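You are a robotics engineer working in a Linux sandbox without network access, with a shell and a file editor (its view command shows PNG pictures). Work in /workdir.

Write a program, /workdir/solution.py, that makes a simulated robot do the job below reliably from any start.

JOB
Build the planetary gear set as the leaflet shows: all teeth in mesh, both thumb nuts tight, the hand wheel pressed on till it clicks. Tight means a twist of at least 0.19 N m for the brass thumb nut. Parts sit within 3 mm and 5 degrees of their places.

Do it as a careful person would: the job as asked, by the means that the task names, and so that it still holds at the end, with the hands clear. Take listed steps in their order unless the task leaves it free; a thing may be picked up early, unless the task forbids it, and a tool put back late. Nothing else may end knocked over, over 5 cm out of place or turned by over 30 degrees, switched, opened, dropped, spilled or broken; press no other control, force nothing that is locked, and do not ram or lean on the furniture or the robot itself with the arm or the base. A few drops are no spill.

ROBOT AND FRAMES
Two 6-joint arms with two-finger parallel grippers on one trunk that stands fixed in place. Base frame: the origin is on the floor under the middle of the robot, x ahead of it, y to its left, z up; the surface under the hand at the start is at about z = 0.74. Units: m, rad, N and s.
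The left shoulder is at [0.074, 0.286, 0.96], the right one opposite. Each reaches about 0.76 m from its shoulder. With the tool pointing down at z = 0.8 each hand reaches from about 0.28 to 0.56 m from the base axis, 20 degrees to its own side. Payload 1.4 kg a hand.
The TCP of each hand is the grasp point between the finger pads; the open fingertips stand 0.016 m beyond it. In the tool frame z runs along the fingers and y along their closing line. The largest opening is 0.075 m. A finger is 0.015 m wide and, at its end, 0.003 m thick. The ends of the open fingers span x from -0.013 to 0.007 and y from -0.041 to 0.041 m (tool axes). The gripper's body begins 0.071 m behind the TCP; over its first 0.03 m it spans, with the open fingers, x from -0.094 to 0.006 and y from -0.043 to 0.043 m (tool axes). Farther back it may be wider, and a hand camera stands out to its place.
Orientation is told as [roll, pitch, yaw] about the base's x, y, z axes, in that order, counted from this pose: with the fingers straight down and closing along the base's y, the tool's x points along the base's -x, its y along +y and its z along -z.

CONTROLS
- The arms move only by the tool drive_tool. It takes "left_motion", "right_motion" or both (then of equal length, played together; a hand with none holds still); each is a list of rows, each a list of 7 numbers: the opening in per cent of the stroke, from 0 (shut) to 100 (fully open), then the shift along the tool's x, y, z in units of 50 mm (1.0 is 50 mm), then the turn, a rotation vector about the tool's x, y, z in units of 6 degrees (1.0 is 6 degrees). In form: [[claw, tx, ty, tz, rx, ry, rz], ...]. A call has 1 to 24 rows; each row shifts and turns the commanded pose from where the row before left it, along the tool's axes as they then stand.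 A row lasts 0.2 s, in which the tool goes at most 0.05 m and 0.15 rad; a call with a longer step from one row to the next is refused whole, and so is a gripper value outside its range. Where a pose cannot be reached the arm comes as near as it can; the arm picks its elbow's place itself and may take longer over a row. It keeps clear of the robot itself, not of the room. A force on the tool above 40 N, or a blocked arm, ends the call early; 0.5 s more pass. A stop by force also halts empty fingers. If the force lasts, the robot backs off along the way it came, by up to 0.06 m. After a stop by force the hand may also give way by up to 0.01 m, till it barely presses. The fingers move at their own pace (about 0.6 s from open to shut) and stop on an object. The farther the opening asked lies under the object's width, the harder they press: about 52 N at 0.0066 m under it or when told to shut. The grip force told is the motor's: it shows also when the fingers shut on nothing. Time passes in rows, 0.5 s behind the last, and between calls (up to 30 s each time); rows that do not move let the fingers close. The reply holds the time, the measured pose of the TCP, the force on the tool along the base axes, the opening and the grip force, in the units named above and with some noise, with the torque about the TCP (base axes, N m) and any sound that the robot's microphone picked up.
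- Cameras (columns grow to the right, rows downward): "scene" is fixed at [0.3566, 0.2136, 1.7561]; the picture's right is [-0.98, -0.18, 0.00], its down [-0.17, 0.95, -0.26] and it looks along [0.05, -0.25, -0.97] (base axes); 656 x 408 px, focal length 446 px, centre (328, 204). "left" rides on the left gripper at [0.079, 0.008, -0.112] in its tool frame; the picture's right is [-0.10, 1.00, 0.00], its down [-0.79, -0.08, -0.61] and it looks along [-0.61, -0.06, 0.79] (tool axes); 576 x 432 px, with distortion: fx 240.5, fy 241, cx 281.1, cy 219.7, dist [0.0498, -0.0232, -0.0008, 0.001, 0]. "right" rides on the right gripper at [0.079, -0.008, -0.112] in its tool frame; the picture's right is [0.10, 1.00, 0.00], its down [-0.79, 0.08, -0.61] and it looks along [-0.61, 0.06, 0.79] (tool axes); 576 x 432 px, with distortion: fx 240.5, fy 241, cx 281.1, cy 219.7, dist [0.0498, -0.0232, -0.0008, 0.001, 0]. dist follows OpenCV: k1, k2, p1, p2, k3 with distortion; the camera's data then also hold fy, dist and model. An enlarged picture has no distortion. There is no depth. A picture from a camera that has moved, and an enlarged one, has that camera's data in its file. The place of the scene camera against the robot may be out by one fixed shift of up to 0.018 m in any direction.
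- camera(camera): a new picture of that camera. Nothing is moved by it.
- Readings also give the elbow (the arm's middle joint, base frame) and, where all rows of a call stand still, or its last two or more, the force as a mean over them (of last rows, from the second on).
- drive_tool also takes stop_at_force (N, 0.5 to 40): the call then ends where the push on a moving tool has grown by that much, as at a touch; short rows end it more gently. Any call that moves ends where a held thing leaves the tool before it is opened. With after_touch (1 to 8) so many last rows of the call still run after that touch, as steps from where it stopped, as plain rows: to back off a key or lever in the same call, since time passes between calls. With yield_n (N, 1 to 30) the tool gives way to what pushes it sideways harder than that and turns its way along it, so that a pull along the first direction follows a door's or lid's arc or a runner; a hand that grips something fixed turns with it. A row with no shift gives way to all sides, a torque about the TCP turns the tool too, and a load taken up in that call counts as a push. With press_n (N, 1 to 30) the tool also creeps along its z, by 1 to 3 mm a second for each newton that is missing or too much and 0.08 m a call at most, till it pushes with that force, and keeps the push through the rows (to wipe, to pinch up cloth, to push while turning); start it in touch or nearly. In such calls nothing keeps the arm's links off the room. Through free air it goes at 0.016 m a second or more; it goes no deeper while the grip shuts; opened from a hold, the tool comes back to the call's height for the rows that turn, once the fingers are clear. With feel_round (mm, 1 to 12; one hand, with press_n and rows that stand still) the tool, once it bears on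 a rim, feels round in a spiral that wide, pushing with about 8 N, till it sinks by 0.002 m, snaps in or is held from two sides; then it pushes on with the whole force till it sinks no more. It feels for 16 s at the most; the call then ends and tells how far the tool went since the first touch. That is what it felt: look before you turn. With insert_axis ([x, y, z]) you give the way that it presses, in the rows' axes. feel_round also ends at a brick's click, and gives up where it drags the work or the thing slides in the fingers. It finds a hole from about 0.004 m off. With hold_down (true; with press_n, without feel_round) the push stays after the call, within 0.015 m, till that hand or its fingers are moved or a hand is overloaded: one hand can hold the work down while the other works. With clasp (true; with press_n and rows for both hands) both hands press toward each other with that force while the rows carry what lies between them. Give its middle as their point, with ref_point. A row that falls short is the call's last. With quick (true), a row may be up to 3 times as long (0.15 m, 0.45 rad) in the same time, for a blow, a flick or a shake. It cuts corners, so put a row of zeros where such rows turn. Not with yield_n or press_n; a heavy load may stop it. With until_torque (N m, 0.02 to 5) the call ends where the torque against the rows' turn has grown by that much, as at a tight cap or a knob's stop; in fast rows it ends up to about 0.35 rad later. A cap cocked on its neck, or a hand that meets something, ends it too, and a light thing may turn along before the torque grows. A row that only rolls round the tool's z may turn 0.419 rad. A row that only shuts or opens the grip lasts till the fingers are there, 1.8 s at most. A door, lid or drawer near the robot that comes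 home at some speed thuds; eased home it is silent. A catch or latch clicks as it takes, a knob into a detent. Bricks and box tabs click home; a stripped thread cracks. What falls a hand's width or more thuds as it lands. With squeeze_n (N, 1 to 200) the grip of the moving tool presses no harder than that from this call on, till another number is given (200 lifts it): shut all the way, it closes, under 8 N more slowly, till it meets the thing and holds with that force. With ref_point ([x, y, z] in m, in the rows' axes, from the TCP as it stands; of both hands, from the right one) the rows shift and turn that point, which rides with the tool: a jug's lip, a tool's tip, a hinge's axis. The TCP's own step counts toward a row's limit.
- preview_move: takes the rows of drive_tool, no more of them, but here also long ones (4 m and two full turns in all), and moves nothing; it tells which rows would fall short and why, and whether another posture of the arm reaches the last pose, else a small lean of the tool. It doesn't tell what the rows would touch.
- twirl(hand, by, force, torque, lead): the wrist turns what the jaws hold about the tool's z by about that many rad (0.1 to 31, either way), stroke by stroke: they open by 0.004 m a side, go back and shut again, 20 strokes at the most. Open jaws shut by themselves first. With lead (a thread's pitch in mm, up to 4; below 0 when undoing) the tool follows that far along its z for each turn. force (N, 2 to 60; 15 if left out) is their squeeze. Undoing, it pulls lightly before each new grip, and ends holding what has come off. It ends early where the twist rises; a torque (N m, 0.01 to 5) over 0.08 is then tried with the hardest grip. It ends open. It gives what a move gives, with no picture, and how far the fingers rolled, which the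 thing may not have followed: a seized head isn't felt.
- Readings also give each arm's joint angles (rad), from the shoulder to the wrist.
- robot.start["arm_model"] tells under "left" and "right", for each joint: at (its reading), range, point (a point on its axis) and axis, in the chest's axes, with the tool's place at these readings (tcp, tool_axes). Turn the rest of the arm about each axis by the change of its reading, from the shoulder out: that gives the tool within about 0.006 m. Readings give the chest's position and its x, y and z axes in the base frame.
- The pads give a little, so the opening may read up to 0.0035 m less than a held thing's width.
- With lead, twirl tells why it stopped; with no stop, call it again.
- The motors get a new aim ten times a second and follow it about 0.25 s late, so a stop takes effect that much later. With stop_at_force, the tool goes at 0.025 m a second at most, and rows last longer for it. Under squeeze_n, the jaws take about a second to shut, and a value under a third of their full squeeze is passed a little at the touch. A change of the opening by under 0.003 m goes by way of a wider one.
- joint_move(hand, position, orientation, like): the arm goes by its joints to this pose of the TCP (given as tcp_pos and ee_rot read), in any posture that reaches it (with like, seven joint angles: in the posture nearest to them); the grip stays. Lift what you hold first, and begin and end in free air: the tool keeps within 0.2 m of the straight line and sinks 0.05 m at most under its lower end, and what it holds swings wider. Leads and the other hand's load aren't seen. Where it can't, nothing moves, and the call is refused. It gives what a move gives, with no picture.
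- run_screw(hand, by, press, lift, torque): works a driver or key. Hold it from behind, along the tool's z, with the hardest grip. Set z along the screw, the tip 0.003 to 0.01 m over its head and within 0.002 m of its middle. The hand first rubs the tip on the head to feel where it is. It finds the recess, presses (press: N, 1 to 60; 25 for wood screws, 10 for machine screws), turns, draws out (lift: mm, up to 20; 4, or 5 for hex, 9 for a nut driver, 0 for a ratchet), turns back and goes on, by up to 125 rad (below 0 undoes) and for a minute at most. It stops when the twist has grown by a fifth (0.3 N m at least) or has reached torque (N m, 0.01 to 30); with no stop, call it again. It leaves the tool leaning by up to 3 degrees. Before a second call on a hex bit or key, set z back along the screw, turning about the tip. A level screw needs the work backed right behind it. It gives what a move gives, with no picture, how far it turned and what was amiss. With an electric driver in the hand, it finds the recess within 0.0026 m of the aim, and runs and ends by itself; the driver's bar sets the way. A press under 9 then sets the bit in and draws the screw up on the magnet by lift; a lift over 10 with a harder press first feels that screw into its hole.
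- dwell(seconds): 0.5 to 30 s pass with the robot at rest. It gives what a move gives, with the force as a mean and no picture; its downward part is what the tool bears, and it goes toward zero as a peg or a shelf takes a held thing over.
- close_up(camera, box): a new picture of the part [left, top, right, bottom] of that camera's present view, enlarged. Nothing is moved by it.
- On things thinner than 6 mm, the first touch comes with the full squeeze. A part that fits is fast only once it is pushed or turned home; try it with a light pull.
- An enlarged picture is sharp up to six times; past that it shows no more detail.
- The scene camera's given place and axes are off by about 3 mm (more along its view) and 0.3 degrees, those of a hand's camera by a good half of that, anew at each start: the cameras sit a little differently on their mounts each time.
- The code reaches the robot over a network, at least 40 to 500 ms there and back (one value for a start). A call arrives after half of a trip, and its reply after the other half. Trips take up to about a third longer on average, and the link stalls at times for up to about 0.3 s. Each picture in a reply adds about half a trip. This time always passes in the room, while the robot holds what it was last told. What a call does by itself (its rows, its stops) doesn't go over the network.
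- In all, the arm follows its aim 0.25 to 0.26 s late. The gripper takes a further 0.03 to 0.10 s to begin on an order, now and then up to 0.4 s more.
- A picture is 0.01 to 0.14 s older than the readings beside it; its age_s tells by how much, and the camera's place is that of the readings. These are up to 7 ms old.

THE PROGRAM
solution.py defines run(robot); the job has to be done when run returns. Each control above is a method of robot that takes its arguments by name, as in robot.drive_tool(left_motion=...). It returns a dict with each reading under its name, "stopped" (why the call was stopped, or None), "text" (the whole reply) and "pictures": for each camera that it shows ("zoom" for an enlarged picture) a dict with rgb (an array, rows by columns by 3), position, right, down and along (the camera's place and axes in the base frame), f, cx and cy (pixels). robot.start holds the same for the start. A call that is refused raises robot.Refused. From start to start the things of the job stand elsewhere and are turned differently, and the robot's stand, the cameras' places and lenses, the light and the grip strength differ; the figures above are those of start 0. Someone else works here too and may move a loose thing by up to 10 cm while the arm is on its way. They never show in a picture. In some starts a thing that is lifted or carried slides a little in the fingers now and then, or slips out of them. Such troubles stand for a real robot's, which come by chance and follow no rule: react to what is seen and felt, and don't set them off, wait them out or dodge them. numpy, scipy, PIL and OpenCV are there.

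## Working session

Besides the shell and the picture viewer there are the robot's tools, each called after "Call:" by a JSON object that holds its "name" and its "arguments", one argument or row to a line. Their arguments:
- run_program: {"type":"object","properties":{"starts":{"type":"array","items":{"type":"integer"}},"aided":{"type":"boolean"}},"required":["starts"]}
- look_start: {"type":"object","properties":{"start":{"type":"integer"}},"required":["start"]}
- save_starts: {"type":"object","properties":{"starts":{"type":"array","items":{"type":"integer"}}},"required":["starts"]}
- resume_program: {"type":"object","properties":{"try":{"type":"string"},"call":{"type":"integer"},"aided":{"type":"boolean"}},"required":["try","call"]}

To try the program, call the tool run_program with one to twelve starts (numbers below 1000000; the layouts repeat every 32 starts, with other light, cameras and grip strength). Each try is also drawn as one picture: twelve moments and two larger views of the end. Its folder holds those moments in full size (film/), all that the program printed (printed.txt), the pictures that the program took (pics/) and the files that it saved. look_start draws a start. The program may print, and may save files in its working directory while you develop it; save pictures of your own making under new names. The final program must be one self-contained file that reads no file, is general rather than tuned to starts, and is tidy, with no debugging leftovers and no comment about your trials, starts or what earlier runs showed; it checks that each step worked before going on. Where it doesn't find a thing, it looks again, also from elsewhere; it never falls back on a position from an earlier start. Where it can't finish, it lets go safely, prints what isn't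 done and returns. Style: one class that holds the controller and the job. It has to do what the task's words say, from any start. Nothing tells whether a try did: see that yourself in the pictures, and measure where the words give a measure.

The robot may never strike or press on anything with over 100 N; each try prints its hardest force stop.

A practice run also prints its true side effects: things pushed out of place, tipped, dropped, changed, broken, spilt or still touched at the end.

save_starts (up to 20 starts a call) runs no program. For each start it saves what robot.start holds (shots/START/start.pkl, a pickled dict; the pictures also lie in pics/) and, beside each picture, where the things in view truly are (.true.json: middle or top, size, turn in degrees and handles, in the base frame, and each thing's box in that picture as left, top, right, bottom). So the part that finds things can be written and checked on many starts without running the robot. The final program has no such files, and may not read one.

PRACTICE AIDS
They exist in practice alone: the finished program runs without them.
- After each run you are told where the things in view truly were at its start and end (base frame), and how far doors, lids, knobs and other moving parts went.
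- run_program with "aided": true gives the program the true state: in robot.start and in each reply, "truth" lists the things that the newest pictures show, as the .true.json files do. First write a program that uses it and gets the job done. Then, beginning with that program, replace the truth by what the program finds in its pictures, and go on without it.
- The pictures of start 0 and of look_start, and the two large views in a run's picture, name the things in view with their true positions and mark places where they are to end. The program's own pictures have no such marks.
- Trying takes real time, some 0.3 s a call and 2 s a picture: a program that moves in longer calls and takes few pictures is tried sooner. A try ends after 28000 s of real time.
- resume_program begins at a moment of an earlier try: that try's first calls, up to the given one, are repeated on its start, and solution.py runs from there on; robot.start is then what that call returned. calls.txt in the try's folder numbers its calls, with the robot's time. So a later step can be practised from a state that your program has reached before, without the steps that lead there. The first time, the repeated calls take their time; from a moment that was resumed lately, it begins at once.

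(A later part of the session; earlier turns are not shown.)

```bash
cd /workdir; sed -n 1,440p src/c_job.py
```

```text
# ---------------------------------------------------------------- the job

class GearSetBuilder:
    """Drives both arms and builds the gear set. A step that fails raises RuntimeError and is tried anew."""

    def __init__(self, robot):
        self.robot = robot
        self.state = dict(robot.start)
        self.arms = [self.new_arm("left", 1), self.new_arm("right", -1)]
        self.scene = Record(picture=robot.start["pictures"]["scene"], lift=0.0, cast=None)
        self.plate = None
        self.loose = []  # parts that lie about
        self.fitted = []  # parts on the plate, with their poses on it
        self.doubted = []  # finds that did not stand a closer look
        self.failed = []  # kind, arm and tilt of the grips with which a part did not go on
        self.room = None  # map of the distance to the edge of the usable table
        self.walls = np.zeros(MAP_SHAPE, np.uint8)  # map of what stands tall
        self.troubles = self.clicks = 0
        self.upset = False

    def new_arm(self, name, side):
        picture, reading = self.robot.start["pictures"][name], self.reading(name)
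        mount = inv(reading) @ camera_pose(picture)
        return Record(name=name, side=side, base=np.array([0.06, 0.3 * side, 0.96]), command=reading,
                      opening=self.state[name + "_gripper_width"], errors=np.zeros(len(ARM_ERRORS)),
                      picture=picture, mount=mount, body=body_points(mount), cast=None, load=None,
                      parked=False, adrift=False)

    # ------------------------------------------------------------ moving

    def call(self, tool, **arguments):
        reply = getattr(self.robot, tool)(**arguments)
        self.state.update(reply)
        heard = reply["text"].partition("heard:")[2]
        self.clicks += "snap" in heard or "click" in heard
        return reply

    def reading(self, name):
        roll, pitch, yaw = self.state[name + "_ee_rot"]
        return tool_pose(self.state[name + "_tcp_pos"], yaw, pitch, roll)

    def width(self, arm):
        return self.state[arm.name + "_gripper_width"]

    def where(self, arm, reading=None):
        """Where the tool truly is."""
        reading = self.reading(arm.name) if reading is None else reading
        return true_pose(arm.base, arm.errors, inverse(arm.base, reading))

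    def lead(self, arm):
        """How far the command lies ahead of the soft arm."""
        return arm.command[:3, 3] - self.reading(arm.name)[:3, 3]

    def drive(self, arm, path, lead=(0, 0, 0), pace=0.04, rest=0, push=0, **options):
        """Takes the tool through true poses, commanded ahead by lead or bearing down with push."""
        rows = []
        for T in path:
            goal = pose(lead) @ command_for(arm, T, push)
            R = arm.command[:3, :3]
            shift, turn = goal[:3, 3] - arm.command[:3, 3], rotvec(R.T @ goal[:3, :3])
            n = max(1, math.ceil(max(np.linalg.norm(shift) / pace, np.linalg.norm(turn) / 0.145)))
            rows += [np.r_[(R @ rot(*turn * i / n)).T @ shift / 0.05, turn / (6 * DEG)] / n for i in range(n)]
            arm.command = goal
        claw = float(np.clip(100 * arm.opening / STROKE, 0, 100))
        rows = [[claw, *map(float, row)] for row in rows + [np.zeros(6)] * rest]
        arm.parked = False
        for i in range(0, len(rows), 24):
            reply = self.call("drive_tool", **{arm.name + "_motion": rows[i:i + 24]}, **options)
            if reply["stopped"]:
                break
            arm.adrift |= "out of reach" in reply["text"]
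        if reply["stopped"]:
            arm.command, arm.adrift = self.reading(arm.name), True
            if "left the tool" in reply["stopped"]:
                self.lose_load(arm)
        return reply

    def lose_load(self, arm):
        arm.load = None
        raise RuntimeError(f"the {arm.name} hand has lost its hold")

    def resync(self, arm):
        """After a stop the robot's command is known only roughly; a move by the joints sets it anew."""
        state, name = self.state, arm.name
        arm.command, arm.adrift = self.reading(name), False
        self.call("joint_move", hand=name, position=list(state[name + "_tcp_pos"]),
                  orientation=list(state[name + "_ee_rot"]), like=list(state[name + "_joint angles"]))

    def set_jaws(self, arm, opening):
        arm.opening = opening
        self.drive(arm, [], rest=2)

    def lowest(self, arm, T):
        """The height of the lowest point of the hand and its load."""
        points = [finger_points(STROKE), arm.body] + ([corners(arm.load.kind.solids, arm.load.pose)] if arm.load else [])
        return apply(T, np.vstack(points))[:, 2].min()

    def aloft(self, arm, T, height=TRANSIT):
        """The pose raised clear of all parts and the stand, and drawn in as the reach and the leaflet need."""
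        T = raised(T, max(0, height - self.lowest(arm, T)))
        hand = np.vstack([arm.body, finger_points(STROKE)])
        while radius(arm, T) > 0.4 and (joints_for(arm, T)[2] < 0.3 or lookup(self.walls, apply(T, hand)).any()):
            T = from_cylinder(arm, to_cylinder(arm, T) - [0, 0.004, 0, 0, 0, 0])
        P = apply(T, hand)
        return raised(T, max(0, (lookup(STAND, P - [0.008, 0, 0]) + 0.012 - P[:, 2]).max()))

    def travel(self, arm, T, rest=2):
        """Goes up, round the shoulder and down to T, with the other arm out of the way."""
        if not any(other.parked for other in self.arms if other is not arm):
            self.park(*[other for other in self.arms if other is not arm])
        self.swing(arm, T, rest)

    def swing(self, arm, T, rest):
        start = self.where(arm, arm.command)
        a, b = to_cylinder(arm, start), to_cylinder(arm, T)
        length = math.hypot((b - a)[0] * max(a[1], b[1]), *(b - a)[1:3])
        n = 1 + int(max(length / 0.036, turn_between(start, T) / 0.13, abs(b - a)[3] / 0.13))
        path = [self.aloft(arm, from_cylinder(arm, a + (b - a) * t)) for t in np.linspace(0, 1, n + 1)]
        if arm.adrift:
            self.drive(arm, path[:1], rest=1)
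            self.resync(arm)
        reply = self.drive(arm, path + [T], rest=rest)
        if reply["stopped"] or np.linalg.norm(self.where(arm)[:3, 3] - T[:3, 3]) > 0.025:
            raise RuntimeError(f"the {arm.name} arm fell short ({reply['stopped']})")

    def park(self, *arms):
        for arm in arms:
            if not arm.parked:
                self.swing(arm, from_cylinder(arm, [arm.side * 75 * DEG, 0.3, 0.95, 0, 0, 0]), 0)
                arm.parked = True

    def settle(self, arm, T, tries=3):
        """Brings the tool exactly to T through free air, making up for the joints' friction."""
        for _ in range(tries):
            here = self.where(arm)
            low = here[2, 3] - T[2, 3]
            if gap(here, T) < 0.6 * MM and abs(low) < 1.2 * MM and turn_between(here, T) < 0.8 * DEG:
                return
            self.drive(arm, [raised(T, low) if -1.2 * MM < low < 0 else T], self.lead(arm), pace=0.008)

    def descend(self, arm, T, heights):
        """Comes down to these heights (mm) above T, correcting the way at each. Returns the lead that it takes."""
        lead = self.lead(arm) * [1, 1, 0] - MM * UP
        for height in heights:
            self.drive(arm, [raised(T, height * MM)], lead, pace=0.003)
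            lead = self.lead(arm)
        return lead

    def relax(self, arm):
        """Takes back the command to where the tool is, so that it will not spring when it lets go."""
        self.drive(arm, [self.where(arm)], pace=0.01)

    # ------------------------------------------------------------ looking

    def close_up(self, name, picture, T, points, margin):
        """An enlarged picture of the points, from a camera that stands at T."""
        X = apply(inv(T), points)
        depth = np.maximum(X[:, 2:], 0.03)
        u = X[:, :2] / depth
        u = u * (1 + picture.get("dist", [0])[0] * np.minimum((u * u).sum(1, keepdims=True), 0.6))
        size = np.array(picture["rgb"].shape[1::-1])
        low, high = (np.clip((u + side * margin / depth) * picture["f"] + [picture["cx"], picture["cy"]], 0, size)
                     for side in (-1, 1))
        low, high = low.min(0), high.max(0)
        extent = size * np.clip(((high - low) / size).max(), 1 / 6, 1)
        corner = np.clip((low + high - extent) / 2, 0, size - extent)
        box = [int(v) for v in (*corner, *(corner + extent))]
        return self.call("close_up", camera=name, box=box)["pictures"]["zoom"]

    def scene_view(self, points, margin=0.0):
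        scene = self.scene
        T = raised(camera_pose(scene.picture), scene.lift)
        picture = self.close_up("scene", scene.picture, T, points, margin)
        return make_view(picture, raised(camera_pose(picture), scene.lift), 0 if scene.cast is None else scene.cast)

    def hand_view(self, arm, points, margin):
        """A calibrated view of the points from the arm's camera."""
        mount = arm.mount @ twist(arm.errors[15:])
        picture = self.close_up(arm.name, arm.picture, self.where(arm) @ mount, points, margin)
        reading = camera_pose(picture) @ inv(arm.mount)
        tool = self.where(arm, reading)
        view = make_view(picture, tool @ mount, 0 if arm.cast is None else arm.cast)
        view.q, view.tool = inverse(arm.base, reading), tool
        for side in (1, -1):
            sections = [[(x, side * (self.width(arm) / MM / 2 + y), z) for x in (x0 - 2, x1 + 1.5) for y in (-1.2, thick + 2)]
                        for z, x0, x1, thick in FINGER + [1.5, 0, 0, 0]]
            for pair in zip(sections, sections[1:]):
                uv = np.clip(pixel(view, apply(tool, np.vstack(pair) * MM)), -2e4, 2e4)
                cv2.fillConvexPoly(view.clear, cv2.convexHull(np.int32(uv)), 0)
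        return view

    def on_plate(self, plate=None):
        """The fitted parts in the base frame."""
        plate = self.plate if plate is None else plate
        return [Record(kind=p.kind, pose=plate.pose @ p.pose) for p in self.fitted]

    def things(self, without=None):
        return [t for t in [self.plate, *self.loose, *self.on_plate()]
                if not (without and t.kind is without.kind and gap(t.pose, without.pose) < 0.012)]

    def held(self, arm):
        return [Record(kind=arm.load.kind, pose=self.where(arm) @ arm.load.pose)] if arm.load else []

    def see_plate(self, arm, reach=0.02):
        """Measures the plate with the hand's camera, and returns it as seen from this posture."""
        view = self.hand_view(arm, corners(PLATE.solids, self.plate.pose), reach / 2)
        expected = Record(kind=plate_with(self.fitted), pose=self.plate.pose)
        seen = find(view, expected, (8, 8, 2, 0.3, 0.3, 4), reach, self.loose + self.held(arm))
        if seen.share < 0.56 or seen.count < 80:
            raise RuntimeError("the plate is not where it was")
        self.plate.pose = level(seen.pose, TABLE)
        return seen

    def see_part(self, arm, part, reach):
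        """Measures a part that stands upright, and notes its pose as seen from this posture."""
        k = part.kind
        view = self.hand_view(arm, corners(k.solids, part.pose), reach)
        seen = find(view, part, (15, 15, 1, 0.4, 0.4, 5), reach, self.things(part))
        if seen.share < 0.5 or seen.count < 40:
            raise RuntimeError(f"the {k.name} is not where it was")
        part.pose = level(seen.pose)

    def see_load(self, arm, needed=True):
        """Measures how the part sits in the fingers."""
        k = arm.load.kind
        if abs(self.width(arm) - arm.load.width) > 3 * MM:
            self.lose_load(arm)
        expected, = self.held(arm)
        view = self.hand_view(arm, corners(k.solids, expected.pose), 0.008)
        seen = find(view, expected, (2, 2, 0.5, 1.5, 1.5, 4), 0.008)
        if seen.share > 0.45 and seen.count >= 18:
            arm.load.pose = inv(view.tool) @ seen.pose
        elif needed:
            raise RuntimeError(f"the {k.name} cannot be made out in the fingers")

    # ------------------------------------------------------------ taking stock

    def missing(self, k):
        loads = [arm.load for arm in self.arms if arm.load]
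        return len(k.seats) - sum(p.kind is k for p in self.fitted + self.loose + loads)

    def survey(self):
        """Finds the plate, the loose parts and the free table with the scene camera."""
        self.park(*self.arms)
        if self.scene.cast is None:
            self.scene.cast = colour_cast(self.scene_view([[0.3, -0.3, TABLE], [0.65, 0.45, TABLE]], 0.2))
        views = [self.scene_view([[x, y + dy, TABLE] for x in (0.17, 0.78) for dy in (0, 0.39)])
                 for y in (-0.55, -0.19, 0.17)]
        mat = cv2.morphologyEx(overhead(views, "mat", TABLE), cv2.MORPH_OPEN, disc(0.003))
        self.note_plate(spot(views, PLATE, mat))
        self.loose = []
        self.note_parts(views, mat)
        _, labels, boxes, _ = cv2.connectedComponentsWithStats(mat)
        patches = np.isin(labels, 1 + np.flatnonzero(boxes[1:, 4] > 0.2 * boxes[1:, 4].max()))
        table = cv2.fillConvexPoly(np.zeros_like(mat), cv2.convexHull(cv2.findNonZero(np.uint8(patches))), 1)
        free = table & (cv2.morphologyEx(mat, cv2.MORPH_CLOSE, disc(0.006)) | (distances(footprints(self.things())) < 0.035))
        self.room = distances(free == 0)
        self.walls = cv2.morphologyEx(table - free, cv2.MORPH_OPEN, disc(0.02)) * (MAP_POINTS[..., 0] > 0.5)

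    def note_plate(self, finds):
        if not finds:
            raise RuntimeError("the plate is not in view")
        T = finds[0].pose
        if self.plate is None:
            self.plate = Record(kind=PLATE, pose=T)
        turn = wrap(heading(T) - heading(self.plate.pose), math.pi)
        if gap(T, self.plate.pose) > 0.014 or abs(turn) > 6 * DEG:
            self.plate.pose = spin(heading(self.plate.pose) + turn, T[:3, 3])

    def note_parts(self, views, mat):
        """Adds the likeliest finds to the loose parts, as many of each kind as are missing."""
        plate = footprints([self.plate])
        finds = [f for k in LEAFLET_ORDER if self.missing(k) > 0 for f in spot(views, k, mat | plate)]
        for f in finds:
            f.score -= 0.25 * lookup(plate, f.pose[:3, 3]) + 0.3 * sum(
                d.kind is f.kind and gap(d.pose, f.pose) < 0.012 for d in self.doubted)
        for f in sorted(finds, key=lambda f: -f.score):
            P = f.pose[:3, 3] + 5 * MM * UP
            taken = any(inside(t.kind.outline, apply(inv(level(t.pose, TABLE)), P), 0.008)
                        or blocked(t.kind.solids, apply(inv(t.pose), [P]), apply(inv(t.pose), views[0].pose[:3, 3]), 0.003)
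                        for t in self.things(self.plate))
            if self.missing(f.kind) > 0 and not taken and min(radius(arm, f.pose) for arm in self.arms) < 0.75:
                self.loose.append(f)

    def look_from_above(self):
        """Seeks missing parts with the hands' cameras."""
        for arm, bearing in itertools.product(self.arms, (-35 * DEG, 10 * DEG)):
            if any(self.missing(k) > 0 for k in LEAFLET_ORDER):
                self.set_jaws(arm, STROKE)
                self.travel(arm, from_cylinder(arm, [bearing * arm.side, 0.32, 0.97, 0, 0.1, 0]))
                views = [self.hand_view(arm, [self.where(arm)[:3, 3]], 1.0)]
                self.note_parts(views, overhead(views, "mat", TABLE))

    def measure_plate(self):
        """The plate's exact pose in the scene camera's view."""
        view = self.scene_view(corners(PLATE.solids, self.plate.pose), 0.03)
        seen = find(view, self.plate, (15, 15, 12, 0.3, 0.3, 4), 0.025, self.loose)
        if seen.share < 0.35:
            raise RuntimeError("the plate cannot be made out")
        return seen.pose

    # ------------------------------------------------------------ calibrating

    def calibrate(self):
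        """Ties the scene camera and both arms to the plate, which must lie still meanwhile."""
        self.survey()
        before = self.measure_plate()
        self.scene.lift += TABLE - before[2, 3]
        self.plate.pose = level(before, TABLE)
        for arm in self.arms:
            self.calibrate_arm(arm)
        self.park(*self.arms)
        after = self.measure_plate()
        if gap(before, after) > 2 * MM or turn_between(before, after) > DEG:
            raise RuntimeError("the plate was moved")

    def plate_in_camera(self, arm, errors, q):
        return inv(true_pose(arm.base, errors, q) @ arm.mount @ twist(errors[15:])) @ self.plate.pose

    @staticmethod
    def mismatch(A, B):
        D = inv(A) @ B
        return np.r_[D[:3, 3] / (0.6 * MM), rotvec(D) / (0.15 * DEG)]

    def lookouts(self, arm, count):
        """Postures that see the plate and together tell most about the arm's errors."""
        random = np.random.default_rng(0)
        outline = corners(PLATE.solids[:1], self.plate.pose)
        hand = np.vstack([finger_points(STROKE), arm.body])
        options = []
        for _ in range(6000):
            c = random.uniform([-1.1, 0.28, 0.83, -1.8, -0.8, -0.35], [0.4, 0.58, 0.98, 1.8, 0.25, 0.35])
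            T = from_cylinder(arm, c * [arm.side, 1, 1, 1, 1, 1])
            X = apply(inv(T @ arm.mount), outline)
            u, P = X[:, :2] / np.maximum(X[:, 2:], 0.01), apply(T, hand)
            if (np.abs(u).max(0) < [0.95, 0.8]).all() and u[:, 1].mean() < -0.05 and X[:, 2].mean() < 0.42 \
                    and (P.min(0) > [0.2, -1, TRANSIT + 0.012]).all() and reaches(arm, T) \
                    and not lookup(self.walls, P + [0.03, 0, 0]).any():
                q = joints_for(arm, T)
                usual = self.plate_in_camera(arm, arm.errors, q)
                J = np.array([self.mismatch(usual, self.plate_in_camera(arm, arm.errors + e, q))
                              for e in np.diag(ARM_ERRORS) / 100]) * 100
                options.append(Record(q=q, gain=J @ J.T, offset=np.linalg.norm(u.mean(0) - [0, -0.35])))
                if len(options) == 150:
                    break
        if len(options) < count:
            raise RuntimeError(f"the {arm.name} camera cannot get a view of the plate")
        chosen = [min(options, key=lambda o: o.offset + abs(o.q[5]) / 4)]
        while len(chosen) < count:
            known = np.eye(len(ARM_ERRORS)) + sum(o.gain for o in chosen)
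            fresh = [o for o in options if not any(o is c for c in chosen)]
            chosen.append(max(fresh, key=lambda o: np.linalg.slogdet(known + o.gain)[1]))
        return [o.q for o in chosen[:1] + sorted(chosen[1:], key=lambda o: o.q[5])]

    def calibrate_arm(self, arm):
        sights = []

        def residuals(errors):
            return np.concatenate([errors / ARM_ERRORS] + [
                self.mismatch(seen, self.plate_in_camera(arm, errors, q)) for q, seen in sights])

        arm.opening = STROKE
        for q in self.lookouts(arm, 12):
            T = true_pose(arm.base, arm.errors, q)
            self.travel(arm, T, rest=3)
            if arm.cast is None:
                picture = self.call("camera", camera=arm.name)["pictures"][arm.name]
                arm.mount = inv(self.reading(arm.name)) @ camera_pose(picture)
                arm.cast = colour_cast(self.hand_view(arm, [T[:3, 3]], 1.0))
            reach = 0.07 if len(sights) < 4 else 0.03
            view = self.hand_view(arm, corners(PLATE.solids, self.plate.pose), reach * 0.6)
            seen = find(view, self.plate, (25, 25, 25, 3, 3, 4), reach)
            seen = fit(view, PLATE, seen.pose, (9, 9, 9, 3, 3, 3), coarse=())
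            if seen.share > 0.55:
                sights.append((view.q, inv(view.pose) @ seen.pose))
                arm.errors = least_squares(residuals, arm.errors, x_scale=ARM_ERRORS, loss="soft_l1", f_scale=2).x
        if len(sights) < 7 or np.median(np.abs(residuals(arm.errors))) > 1.5:
            arm.errors = np.zeros(len(ARM_ERRORS))
            raise RuntimeError(f"the {arm.name} arm could not be calibrated")

    # ------------------------------------------------------------ planning

    def obstacles(self, things):
        """Height maps of the things, the stand and the leaflet, widened by a narrow and by an ample margin."""
        image = np.float32(np.maximum.reduce([heights(things), STAND, self.walls * (TABLE + 0.3)]))
        return cv2.dilate(image, disc(0.003)), cv2.dilate(image, disc(0.0075))

    def effort(self, arm, T, top, widths, obstacles):
        """How awkward it is to come down from the height top to the tool pose T; infinite if impossible."""
        if radius(arm, T) > 0.72 or not reaches(arm, T) or not reaches(arm, raised(T, top - T[2, 3])):
            return math.inf
        P = apply(T, np.vstack([arm.body - [0, 0, -0.003]] + [finger_points(w) for w in widths]))
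        narrow, ample = (bool((lookup(image, P) > P[:, 2] - MM).any()) for image in obstacles)
        if narrow or P[:len(arm.body), 2].min() < TABLE + 0.008:
            return math.inf
        q = joints_for(arm, T)
        stretch = 5 * max(0, 0.8 - q[2]) + 25 * max(0, 0.55 - q[2])
        return 3 * ample + stretch + 0.3 * abs(q[5]) + 4 * max(0, abs(q[5]) - 1.5)

    def holds(self, k, places, obstacles, max_tilt=55, keys=None, turned=True):
        """For each way to grip a part, the easiest of these places or their turned likenesses."""
        if keys is None:
            keys = itertools.product(range(2), range(len(k.handles)), [t for t in TILTS if abs(t) <= max_tilt])
        places = [P @ turn for P in places for turn in (turns(k) if turned else [np.eye(4)])]
        found = {}
        for key in keys:
            arm, (handle, width), tilt = self.arms[key[0]], k.handles[key[1]], key[2]
            G = grasp(handle, tilt * DEG)
            widths = (0,) if k is HOOK else (width + 0.012,) if k is PLATE else (width, width + 0.012)
            top = TRANSIT + G[2, 3] if turned else TRANSIT
            for P in places:
                cost = self.effort(arm, P @ G, top, widths, obstacles) + max(tilt / 10, -tilt / 5) + 40 * abs(handle[0, 3])
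                if cost < found.get(key, (math.inf,))[0]:
                    found[key] = cost, P
        return found

    def pair(self, k, sources, targets):
        """The easiest grip that serves both at a source and at a target, or None."""
        keys = [key for key in sources if key in targets]
        if not keys:
            return None
        key = min(keys, key=lambda key: sources[key][0] + targets[key][0])
        handle, width = k.handles[key[1]]
        return Record(key=key, arm=self.arms[key[0]], grasp=grasp(handle, key[2] * DEG), width=width, source=sources[key][1],
                      target=targets[key][1], cost=sources[key][0] + targets[key][0])

    def sources(self, part, keys=None):
        return self.holds(part.kind, [part.pose], self.obstacles(self.things(part)), keys=keys)

    def open_seats(self, k):
        """The free places of a kind on the plate, turned so that the teeth will mesh."""
        sun = [heading(p.pose) for p in self.fitted if p.kind is SUN]
        phases = sun + [15 * DEG - heading(p.pose) for p in self.fitted if p.kind is PLANET]
        phase = np.angle(np.exp(12j * np.array(phases)).sum()) / 12
        angle = 15 * DEG - phase if k is PLANET else 5 * DEG - phase / 3 if k is RING else 0
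        return [seat @ spin(angle) for seat in k.seats
                if not any(p.kind is k and gap(p.pose, seat) < 0.01 for p in self.fitted)]

    def seat_holds(self, k):
        """The best few ways to hold a part on its free seats; those that have failed count as worse."""
```

```bash
cd /workdir; sed -n 441,870p src/c_job.py
```

```text
        found = self.holds(k, [self.plate.pose @ seat for seat in self.open_seats(k)], self.obstacles(self.things()), 30)
        found = {key: (cost + 6 * self.failed.count((k.name, key[0], key[2])), P) for key, (cost, P) in found.items()}
        least = min((cost for cost, _ in found.values()), default=0)
        return {key: hold for key, hold in found.items() if hold[0] < least + 5}

    def free_spot(self, part, sources, keep_out=(), onward=None):
        """Holds at a free place that the part can be carried to, and from there to the onward holds."""
        k = part.kind
        others = self.things(part)
        obstacles = self.obstacles(others)
        space = np.minimum(distances(footprints(others + list(keep_out))), self.room + 0.005)
        outline = corners(k.solids[:1], np.eye(4))
        outline = np.vstack([outline, outline / 2, outline * 0])
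        spots = []
        for x, y, a in itertools.product(np.arange(0.2, 0.62, 0.02), np.arange(-0.54, 0.55, 0.02),
                                         [0] if k.outline.round else np.arange(0, 180, 22.5) * DEG):
            T = spin(a, [x, y, TABLE])
            clearance = lookup(space, apply(T, outline)).min()
            if clearance > 0.018:
                far = min(radius(arm, T) for arm in self.arms)
                spots.append((gap(T, self.plate.pose) + 0.3 * gap(T, part.pose) + 3 * max(0, far - 0.44)
                              - 3 * min(clearance, 0.045), T))
        options = []
        for rank, T in sorted(spots, key=lambda s: s[0]):
            if any(gap(T, o[2]) < 0.03 for o in options if k.outline.round):
                continue
            there = self.holds(k, [T], obstacles, keys=sources)
            first = self.pair(k, sources, there)
            second = first if onward is None else first and self.pair(k, self.holds(k, [T], obstacles, keys=onward), onward)
            if first:
                options.append((20 * rank + first.cost + (second.cost if second else 100), there, T))
            if sum(o[0] < 100 for o in options) >= 5 or len(options) > 80:
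                break
        if not options:
            raise RuntimeError(f"there is no free place that the {k.name} can be taken to")
        return min(options, key=lambda o: o[0])[1]

    # ------------------------------------------------------------ handling parts

    def pick(self, part, targets):
        """Grips and lifts a part in a way that suits one of the targets. Returns the plan."""
        k, plan = part.kind, None
        for _ in range(4):
            old, plan = plan, self.pair(k, self.sources(part, targets), targets)
            if plan is None:
                raise RuntimeError(f"the {k.name} cannot be gripped as it lies")
            arm, T = plan.arm, plan.source @ plan.grasp
            if old and old.arm is arm and gap(T, self.where(arm)) < 0.012 and turn_between(T, self.where(arm)) < 0.5:
                break
            arm.opening = STROKE
            self.travel(arm, self.aloft(arm, T))
            try:
                self.see_part(arm, part, 0.025)
            except RuntimeError:
                self.doubted.append(part)
                raise
        part.pose = plan.source
        arm.opening = plan.width + 0.012
        self.drive(arm, [self.aloft(arm, T)], rest=2)
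        self.drive(arm, [raised(T, 0.012)], pace=0.02, rest=1)
        self.see_part(arm, part, 0.006)
        self.settle(arm, part.pose @ plan.grasp)
        self.set_jaws(arm, 0)
        if abs(self.width(arm) - plan.width) > 4 * MM:
            raise RuntimeError(f"the fingers did not close on the {k.name}")
        arm.load = Record(kind=k, pose=inv(self.where(arm)) @ part.pose, width=self.width(arm), key=plan.key)
        self.loose = [p for p in self.loose if p is not part]
        self.drive(arm, [raised(self.where(arm), 0.02)], pace=0.007, rest=1)
        self.see_load(arm, needed=False)
        return plan

    def lower(self, arm, T, entry):
        """Lowers the tool gently to T; from entry above it on, the load is in touch. Returns whether it got there."""
        def height():
            return self.where(arm)[2, 3] - T[2, 3]

        lead = self.descend(arm, raised(T, entry), (6, 3.5, 1.5))
        load, step = arm.load, 4.5 * MM
        sway = min(0.17, 3.5 * MM / load.kind.radius)
        while (before := height()) > 1.2 * MM:
            aim = max(before - step, -2.5 * MM)
            self.drive(arm, [raised(T, aim)], lead, pace=0.0025)
            step = 0.011 if height() < entry - 3 * MM else 4.5 * MM
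            for push, angles in ((2.5, [0]), (3.5, [sway, -sway, 0])):
                if height() > max(before - 2.5 * MM, 1.2 * MM):
                    here = raised(T, height() - MM) @ load.pose
                    self.drive(arm, [here @ spin(a) @ inv(load.pose) for a in angles], lead, pace=0.003, push=push)
            if height() > before - 1.5 * MM:
                break
        return height() < 2.2 * MM

    def release(self, arm):
        self.relax(arm)
        self.set_jaws(arm, arm.load.width + 0.011)
        arm.load = None
        self.drive(arm, [self.aloft(arm, self.where(arm), TRANSIT - 0.008)], pace=0.012, rest=2)

    def put_down(self, arm, place):
        """Sets the load down on the table."""
        self.travel(arm, self.aloft(arm, place @ inv(arm.load.pose)))
        self.see_load(arm, needed=False)
        T = place @ inv(arm.load.pose)
        self.drive(arm, [raised(T, 0.014)], pace=0.02)
        self.descend(arm, T, (8, 3.5, -2.5))
        self.loose.append(Record(kind=arm.load.kind, pose=place))
        self.release(arm)

    def set_aside(self, part, keep_out=(), onward=None):
        plan = self.pick(part, self.free_spot(part, self.sources(part), keep_out, onward))
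        self.put_down(plan.arm, plan.target)

    def unload(self, arm):
        """Puts down what a failed step has left in the hand."""
        part, = self.held(arm)
        spots = self.free_spot(part, {arm.load.key: (0, part.pose)}, onward=self.seat_holds(part.kind))
        self.put_down(arm, spots[arm.load.key][1])

    def align(self, arm, seat):
        """Brings the load close over its seat. Returns the tool's pose for the part set on it."""
        def aim(needed):
            self.see_load(arm, needed)
            return self.see_plate(arm).pose @ seat @ inv(arm.load.pose)

        self.travel(arm, self.aloft(arm, self.plate.pose @ seat @ inv(arm.load.pose)))
        T = aim(False)
        hover = arm.load.kind.entry + 0.011
        above = max(hover, self.where(arm, arm.command)[2, 3] - T[2, 3])
        self.drive(arm, [raised(T, above), raised(T, hover)], pace=0.012, rest=1)
        return aim(True)

    def insert(self, arm, seat):
        """Puts the load on its seat and leaves it gripped. Where it catches, it is lifted and tried a little aside."""
        k = arm.load.kind
        for look in range(3):
            T = self.align(arm, seat)
            angles = to_cylinder(arm, T)[0] + math.pi * (1 + look / 3 + np.arange(3) * 2 / 3)
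            for shift in [(0, 0), *polar((1.2 + 0.6 * look) * MM, angles)]:
                if self.lower(arm, pose([*shift, k.proud]) @ T, k.entry - k.proud):
                    return
                self.drive(arm, [raised(self.where(arm), 3 * MM), raised(T, k.entry + 0.012)], pace=0.005)
        self.failed.append((k.name, arm.load.key[0], arm.load.key[2]))
        raise RuntimeError(f"the {k.name} does not go on")

    def fit_part(self, k):
        """Takes one part of a kind to its place, or nearer to it."""
        if not any(p.kind is k for p in self.loose):
            self.look_from_above()
        parts = sorted((p for p in self.loose if p.kind is k), key=lambda p: -p.score)
        if not parts:
            raise RuntimeError(f"no {k.name} is to be found")
        targets = self.seat_holds(k)
        if not targets:
            raise RuntimeError(f"the place of the {k.name} is out of reach")
        plans = [(plan.cost, i) for i, p in enumerate(parts) if (plan := self.pair(k, self.sources(p, targets), targets))]
        if not plans:
            movable = [p for p in parts if self.sources(p)]
            if k is BRIDGE and not movable:
                self.hook_bridge(parts[0])
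            else:
                self.set_aside((movable or parts)[0], onward=targets)
            return
        plate = self.plate.pose
        plan = self.pick(parts[min(plans)[1]], targets)
        seat = inv(plate) @ plan.target
        clicks = self.clicks
        self.insert(plan.arm, seat)
        if k is WHEEL:
            self.press_home(plan.arm, clicks)
        self.release(plan.arm)
        self.fitted.append(Record(kind=k, pose=raised(seat, k.proud * (k is NUT)), seat=seat, home=k is not NUT))
        self.check_fitted(plan.arm)

    def check_fitted(self, arm):
        """Looks that the newest part sits in its place, and notes how the gears stand."""
        plate = self.see_plate(arm)
        parts = self.on_plate(plate)
        view = self.hand_view(arm, np.vstack([corners(p.kind.solids, p.pose) for p in parts]), 0.004)
        for part, known in zip(parts, self.fitted):
            others = [p for p in parts if p is not part]
            seen = fit(view, part.kind, part.pose, (0.5, 0.5, 1, 0.5, 0.5, 3), others)
            D = inv(part.pose) @ seen.pose
            print("   check", part.kind.name, seen.shown, round(seen.share, 2), seen.count, (D[:3, 3] / MM).round(1), (rotvec(D) / DEG).round(1))
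            if seen.share > 0.6 and seen.count > 60 and part.kind in (SUN, PLANET):
                known.pose = known.pose @ spin(heading(D))

    # ------------------------------------------------------------ fastening

    def arc(self, arm, nut):
        """The tool's poses for one clockwise stroke round a nut."""
        circle = [self.plate.pose @ nut.pose @ spin(a) @ grasp(NUT.handles[0][0], 0) for a in np.arange(46) * math.tau / 46]
        return sorted((T for T in circle if reaches(arm, T)), key=lambda T: -joints_for(arm, T)[5])[:24]

    def torque(self, arm):
        """The clockwise twist that the hand keeps up."""
        return np.mean([self.call("dwell", seconds=0.5)[arm.name + "_moment"][2] for _ in range(3)])

    def stroke(self, arm, nut, steps):
        """Turns the gripped nut clockwise, slowly once it draws up. Returns whether it is tight."""
        axis, start = pose((self.plate.pose @ nut.pose)[:3, 3]), self.where(arm)

        def turned(angle):
            return axis @ spin(-angle, [0, 0, -PITCH * angle / math.tau]) @ inv(axis) @ start

        angle, end, slow, strained, read, tight = 0, steps * 0.135, 0, 0, 0, False
        while angle < end and not tight:
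            if slow:
                step = 0.12 if read < TIGHT / 2 else 0.05
                angle, strained = min(end, angle + step), strained + step * (read > TIGHT * 0.75)
                self.drive(arm, [turned(angle)], push=3 + 15 * max(read, 0))
            elif self.drive(arm, [turned(a) for a in np.arange(end, angle, -0.135)[::-1]], push=3, until_torque=0.2)["stopped"]:
                angle = max(angle, wrap(heading(start) - heading(self.where(arm)) - end / 2) + end / 2)
            else:
                angle = end
            read = self.state[arm.name + "_moment"][2]
            slow = 3 if read > 0.12 or not slow else slow - 1
            # A twist that holds level for long is turning the plate, and will rise no more.
            enough = TIGHT - 0.05 * (strained > 0.45)
            tight = read > enough - 0.03 and self.torque(arm) > enough
        nut.pose[2, 3] = max(nut.seat[2, 3], nut.pose[2, 3] - PITCH * angle / math.tau)
        return tight

    def tighten(self, nut):
        """Runs a nut down its post, stroke by stroke, till it is tight."""
        arm = min(self.arms, key=lambda arm: radius(arm, self.plate.pose @ nut.pose))
        width = NUT.handles[0][1]
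        arm.opening = width + 0.01
        self.travel(arm, self.aloft(arm, self.arc(arm, nut)[0]))
        self.see_plate(arm)
        self.drive(arm, [raised(self.arc(arm, nut)[0], 0.012)], pace=0.01, rest=1)
        for _ in range(18):
            self.see_plate(arm)
            arc = self.arc(arm, nut)
            self.settle(arm, arc[0])
            self.set_jaws(arm, 0)
            if abs(self.width(arm) - width) > 4 * MM:
                raise RuntimeError("the fingers did not close on the thumb nut")
            tight = self.stroke(arm, nut, len(arc) - 1)
            self.relax(arm)
            self.set_jaws(arm, width + 0.01)
            if tight:
                nut.home, nut.pose = True, nut.seat
                self.drive(arm, [self.aloft(arm, self.where(arm))], pace=0.012, rest=2)
                self.check_fitted(arm)
                return
            self.drive(arm, arc[::-1], rest=1)
        raise RuntimeError("the thumb nut does not tighten")

    def press_home(self, arm, clicks):
        """Presses the gripped hand wheel down till one more click has been heard."""
        for push in (5, 10, 15, 20, 25):
            self.drive(arm, [self.where(arm)], push=push, pace=0.004, rest=1)
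            if self.clicks > clicks and push >= 10:
                return
        raise RuntimeError("the hand wheel does not click")

    # ------------------------------------------------------------ bringing things within reach

    def strain(self, T):
        """How far beyond the arms' easy reach a plate at T lies."""
        posts = np.array([[radius(arm, T @ seat) for arm in self.arms] for seat in NUT.seats])
        middle = np.array([radius(arm, T) for arm in self.arms])
        return (8 * np.maximum(posts.min(1) - 0.45, 0).sum() + 1.5 * np.maximum(middle - 0.45, 0).sum()
                + np.maximum(posts - 0.53, 0).sum())

    def sweep(self, goal):
        """The plate at steps along its straight way to the goal."""
        T = self.plate.pose
        return [Record(kind=PLATE, pose=pose(p, T[:3, :3])) for p in np.linspace(T[:3, 3], goal[:3, 3], 7)]

    def in_the_way(self, goal, margin):
        ways = np.array([inv(step.pose) for step in self.sweep(goal)[1:]])
        found = []
        for part in self.loose:
            P = corners(part.kind.solids[:1], part.pose)[::2]
            P = np.einsum("nij,kj->nki", ways[:, :3, :3], P) + ways[:, None, :3, 3]
            if inside(PLATE.solids[0], P * [1, 1, 0], margin).any():
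                found.append(part)
        return found

    def work_place(self):
        """The best place for the plate: in easy reach, well on the table, and with little in the way."""
        T = self.plate.pose
        best = self.strain(T) - 0.03, T
        for x, y in itertools.product(np.arange(0.3, 0.52, 0.01), np.arange(-0.2, 0.2, 0.01)):
            goal = pose([x, y, TABLE], T[:3, :3])
            cost = self.strain(goal) + 0.3 * gap(goal, T)
            if cost < best[0] and lookup(self.room, corners(PLATE.solids[:1], goal)).min() > 0.012:
                cost += 0.04 * len(self.in_the_way(goal, 0.02))
                best = min(best, (cost, goal), key=lambda b: b[0])
        return best[1]

    def bring_plate(self):
        """One step toward having the plate within easy reach. Returns whether it is there."""
        goal = self.work_place()
        distance = gap(goal, self.plate.pose)
        if distance < 0.018:
            return True
        blockers = self.in_the_way(goal, 0.012)
        if blockers:
            self.set_aside(min(blockers, key=lambda p: p.kind.radius), self.sweep(goal))
        else:
            self.drag(self.plate, PLATE, (goal - self.plate.pose)[:3, 3] * min(1, 0.11 / distance))
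        return False

    def hook_bridge(self, bridge):
        """Draws a bridge that cannot be gripped to the nearest place where it can."""
        others = self.things(bridge)
        obstacles = self.obstacles(others)
        space = np.minimum(distances(footprints(others)), self.room)
        outline = corners(BRIDGE.solids, bridge.pose)
        hooks = self.holds(HOOK, [bridge.pose], obstacles, turned=False)
        options = []
        for length, angle in itertools.product(np.arange(0.03, 0.22, 0.02), np.arange(0, 360, 15) * DEG):
            shift = np.r_[polar(length, angle)[0], 0]
            clearances = [lookup(space, outline + shift * t).min() for t in np.linspace(0, 1, 12)]
            if min(clearances) >= min(clearances[0], 0.005) and clearances[-1] > 0.012:
                goal = pose(shift) @ bridge.pose
                grips = self.holds(BRIDGE, [goal], obstacles)
                if grips and self.holds(HOOK, [goal], obstacles, keys=hooks, turned=False):
                    options.append((30 * length + min(cost for cost, _ in grips.values()), shift))
        if not options:
            raise RuntimeError("the bridge cannot be drawn within reach")
        self.drag(bridge, HOOK, min(options, key=lambda o: o[0])[1])

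    def drag(self, thing, k, shift):
        """Slides the plate by one of its pins, or the bridge by its hole."""
        def look():
            return self.see_plate(arm) if k is PLATE else self.see_part(arm, thing, 0.025)

        for _ in range(2):
            ends = [thing, Record(kind=k, pose=pose(shift) @ thing.pose)]
            plan = self.pair(k, *(self.holds(k, [p.pose], self.obstacles(self.things(thing) + [p] * (k is PLATE)),
                                             turned=False) for p in ends))
            if plan is None:
                raise RuntimeError(f"the {k.name} cannot be got hold of")
            arm = plan.arm
            arm.opening = STROKE
            self.travel(arm, self.aloft(arm, thing.pose @ plan.grasp))
            look()
            T = thing.pose @ plan.grasp
            if gap(T, self.where(arm)) < 0.015:
                break
        opening = arm.opening = plan.width + 0.012 * (k is PLATE)
        self.drive(arm, [self.aloft(arm, T)], rest=2)
        self.drive(arm, [raised(T, 0.012)], pace=0.02, rest=1)
        look()
        T = thing.pose @ plan.grasp
        self.settle(arm, T)
        self.set_jaws(arm, 0)
        if abs(self.width(arm) - plan.width) > 3 * MM:
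            raise RuntimeError(f"the fingers did not get hold of the {k.name}")
        start = self.where(arm)
        self.drive(arm, [pose(shift * t) @ T for t in np.linspace(0, 1, 6)], pace=0.008)
        self.drive(arm, [pose(shift) @ T], np.clip(self.lead(arm) * [1, 1, 0], -0.015, 0.015), pace=0.008)
        self.relax(arm)
        thing.pose = pose((self.where(arm) - start)[:3, 3] * [1, 1, 0]) @ thing.pose
        self.set_jaws(arm, opening)
        self.drive(arm, [self.aloft(arm, self.where(arm))], pace=0.015, rest=2)
        look()

    # ------------------------------------------------------------ the whole

    def step(self):
        """Does the next thing that is to be done. Returns whether the gear set is finished."""
        if not all(arm.errors.any() for arm in self.arms):
            self.calibrate()
            return False
        for arm in self.arms:
            if arm.load:
                self.unload(arm)
        self.survey()
        slack = [p for p in self.fitted if not p.home]
        wanted = [k for k in LEAFLET_ORDER if self.open_seats(k)]
        if slack:
            self.tighten(slack[0])
        elif not wanted:
            return True
        elif self.fitted or self.bring_plate():
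            self.fit_part(wanted[0])
        return False

    def recover(self):
        """Gets the hands clear of the work after a step has failed."""
        for arm in self.arms:
            if not arm.parked:
                self.relax(arm)
                if arm.load is None:
                    self.set_jaws(arm, min(STROKE, self.width(arm) + 0.01))
                self.drive(arm, [self.aloft(arm, self.where(arm))], pace=0.01)

    def attempt(self, step):
        """Runs a step, after clearing up what the one before has left. Returns its result, or None if it fails."""
        try:
            if self.upset:
                self.upset = False
                self.recover()
            return step()
        except (RuntimeError, self.robot.Refused) as trouble:
            print(f"A step has failed: {trouble}.")
            self.troubles += 1
            self.upset = True
            return None

    def let_go(self):
        """Puts down what the hands hold and takes them out of the way."""
        for arm in self.arms:
            if arm.load:
                self.unload(arm)
        self.park(*self.arms)
        return True

    def build(self):
        for _ in range(90):
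            if self.attempt(self.step):
                print("The gear set is built.")
                return
            if self.troubles > 24:
                break
        for _ in range(3):
            if self.attempt(self.let_go):
                break
        undone = [f"{len(self.open_seats(k))} x {k.name} to be fitted" for k in LEAFLET_ORDER if self.open_seats(k)]
        undone += [f"a {p.kind.name} to be tightened" for p in self.fitted if not p.home]
        print("Not done:", ", ".join(undone or ["the last check"]))


def run(robot):
    GearSetBuilder(robot).build()
```

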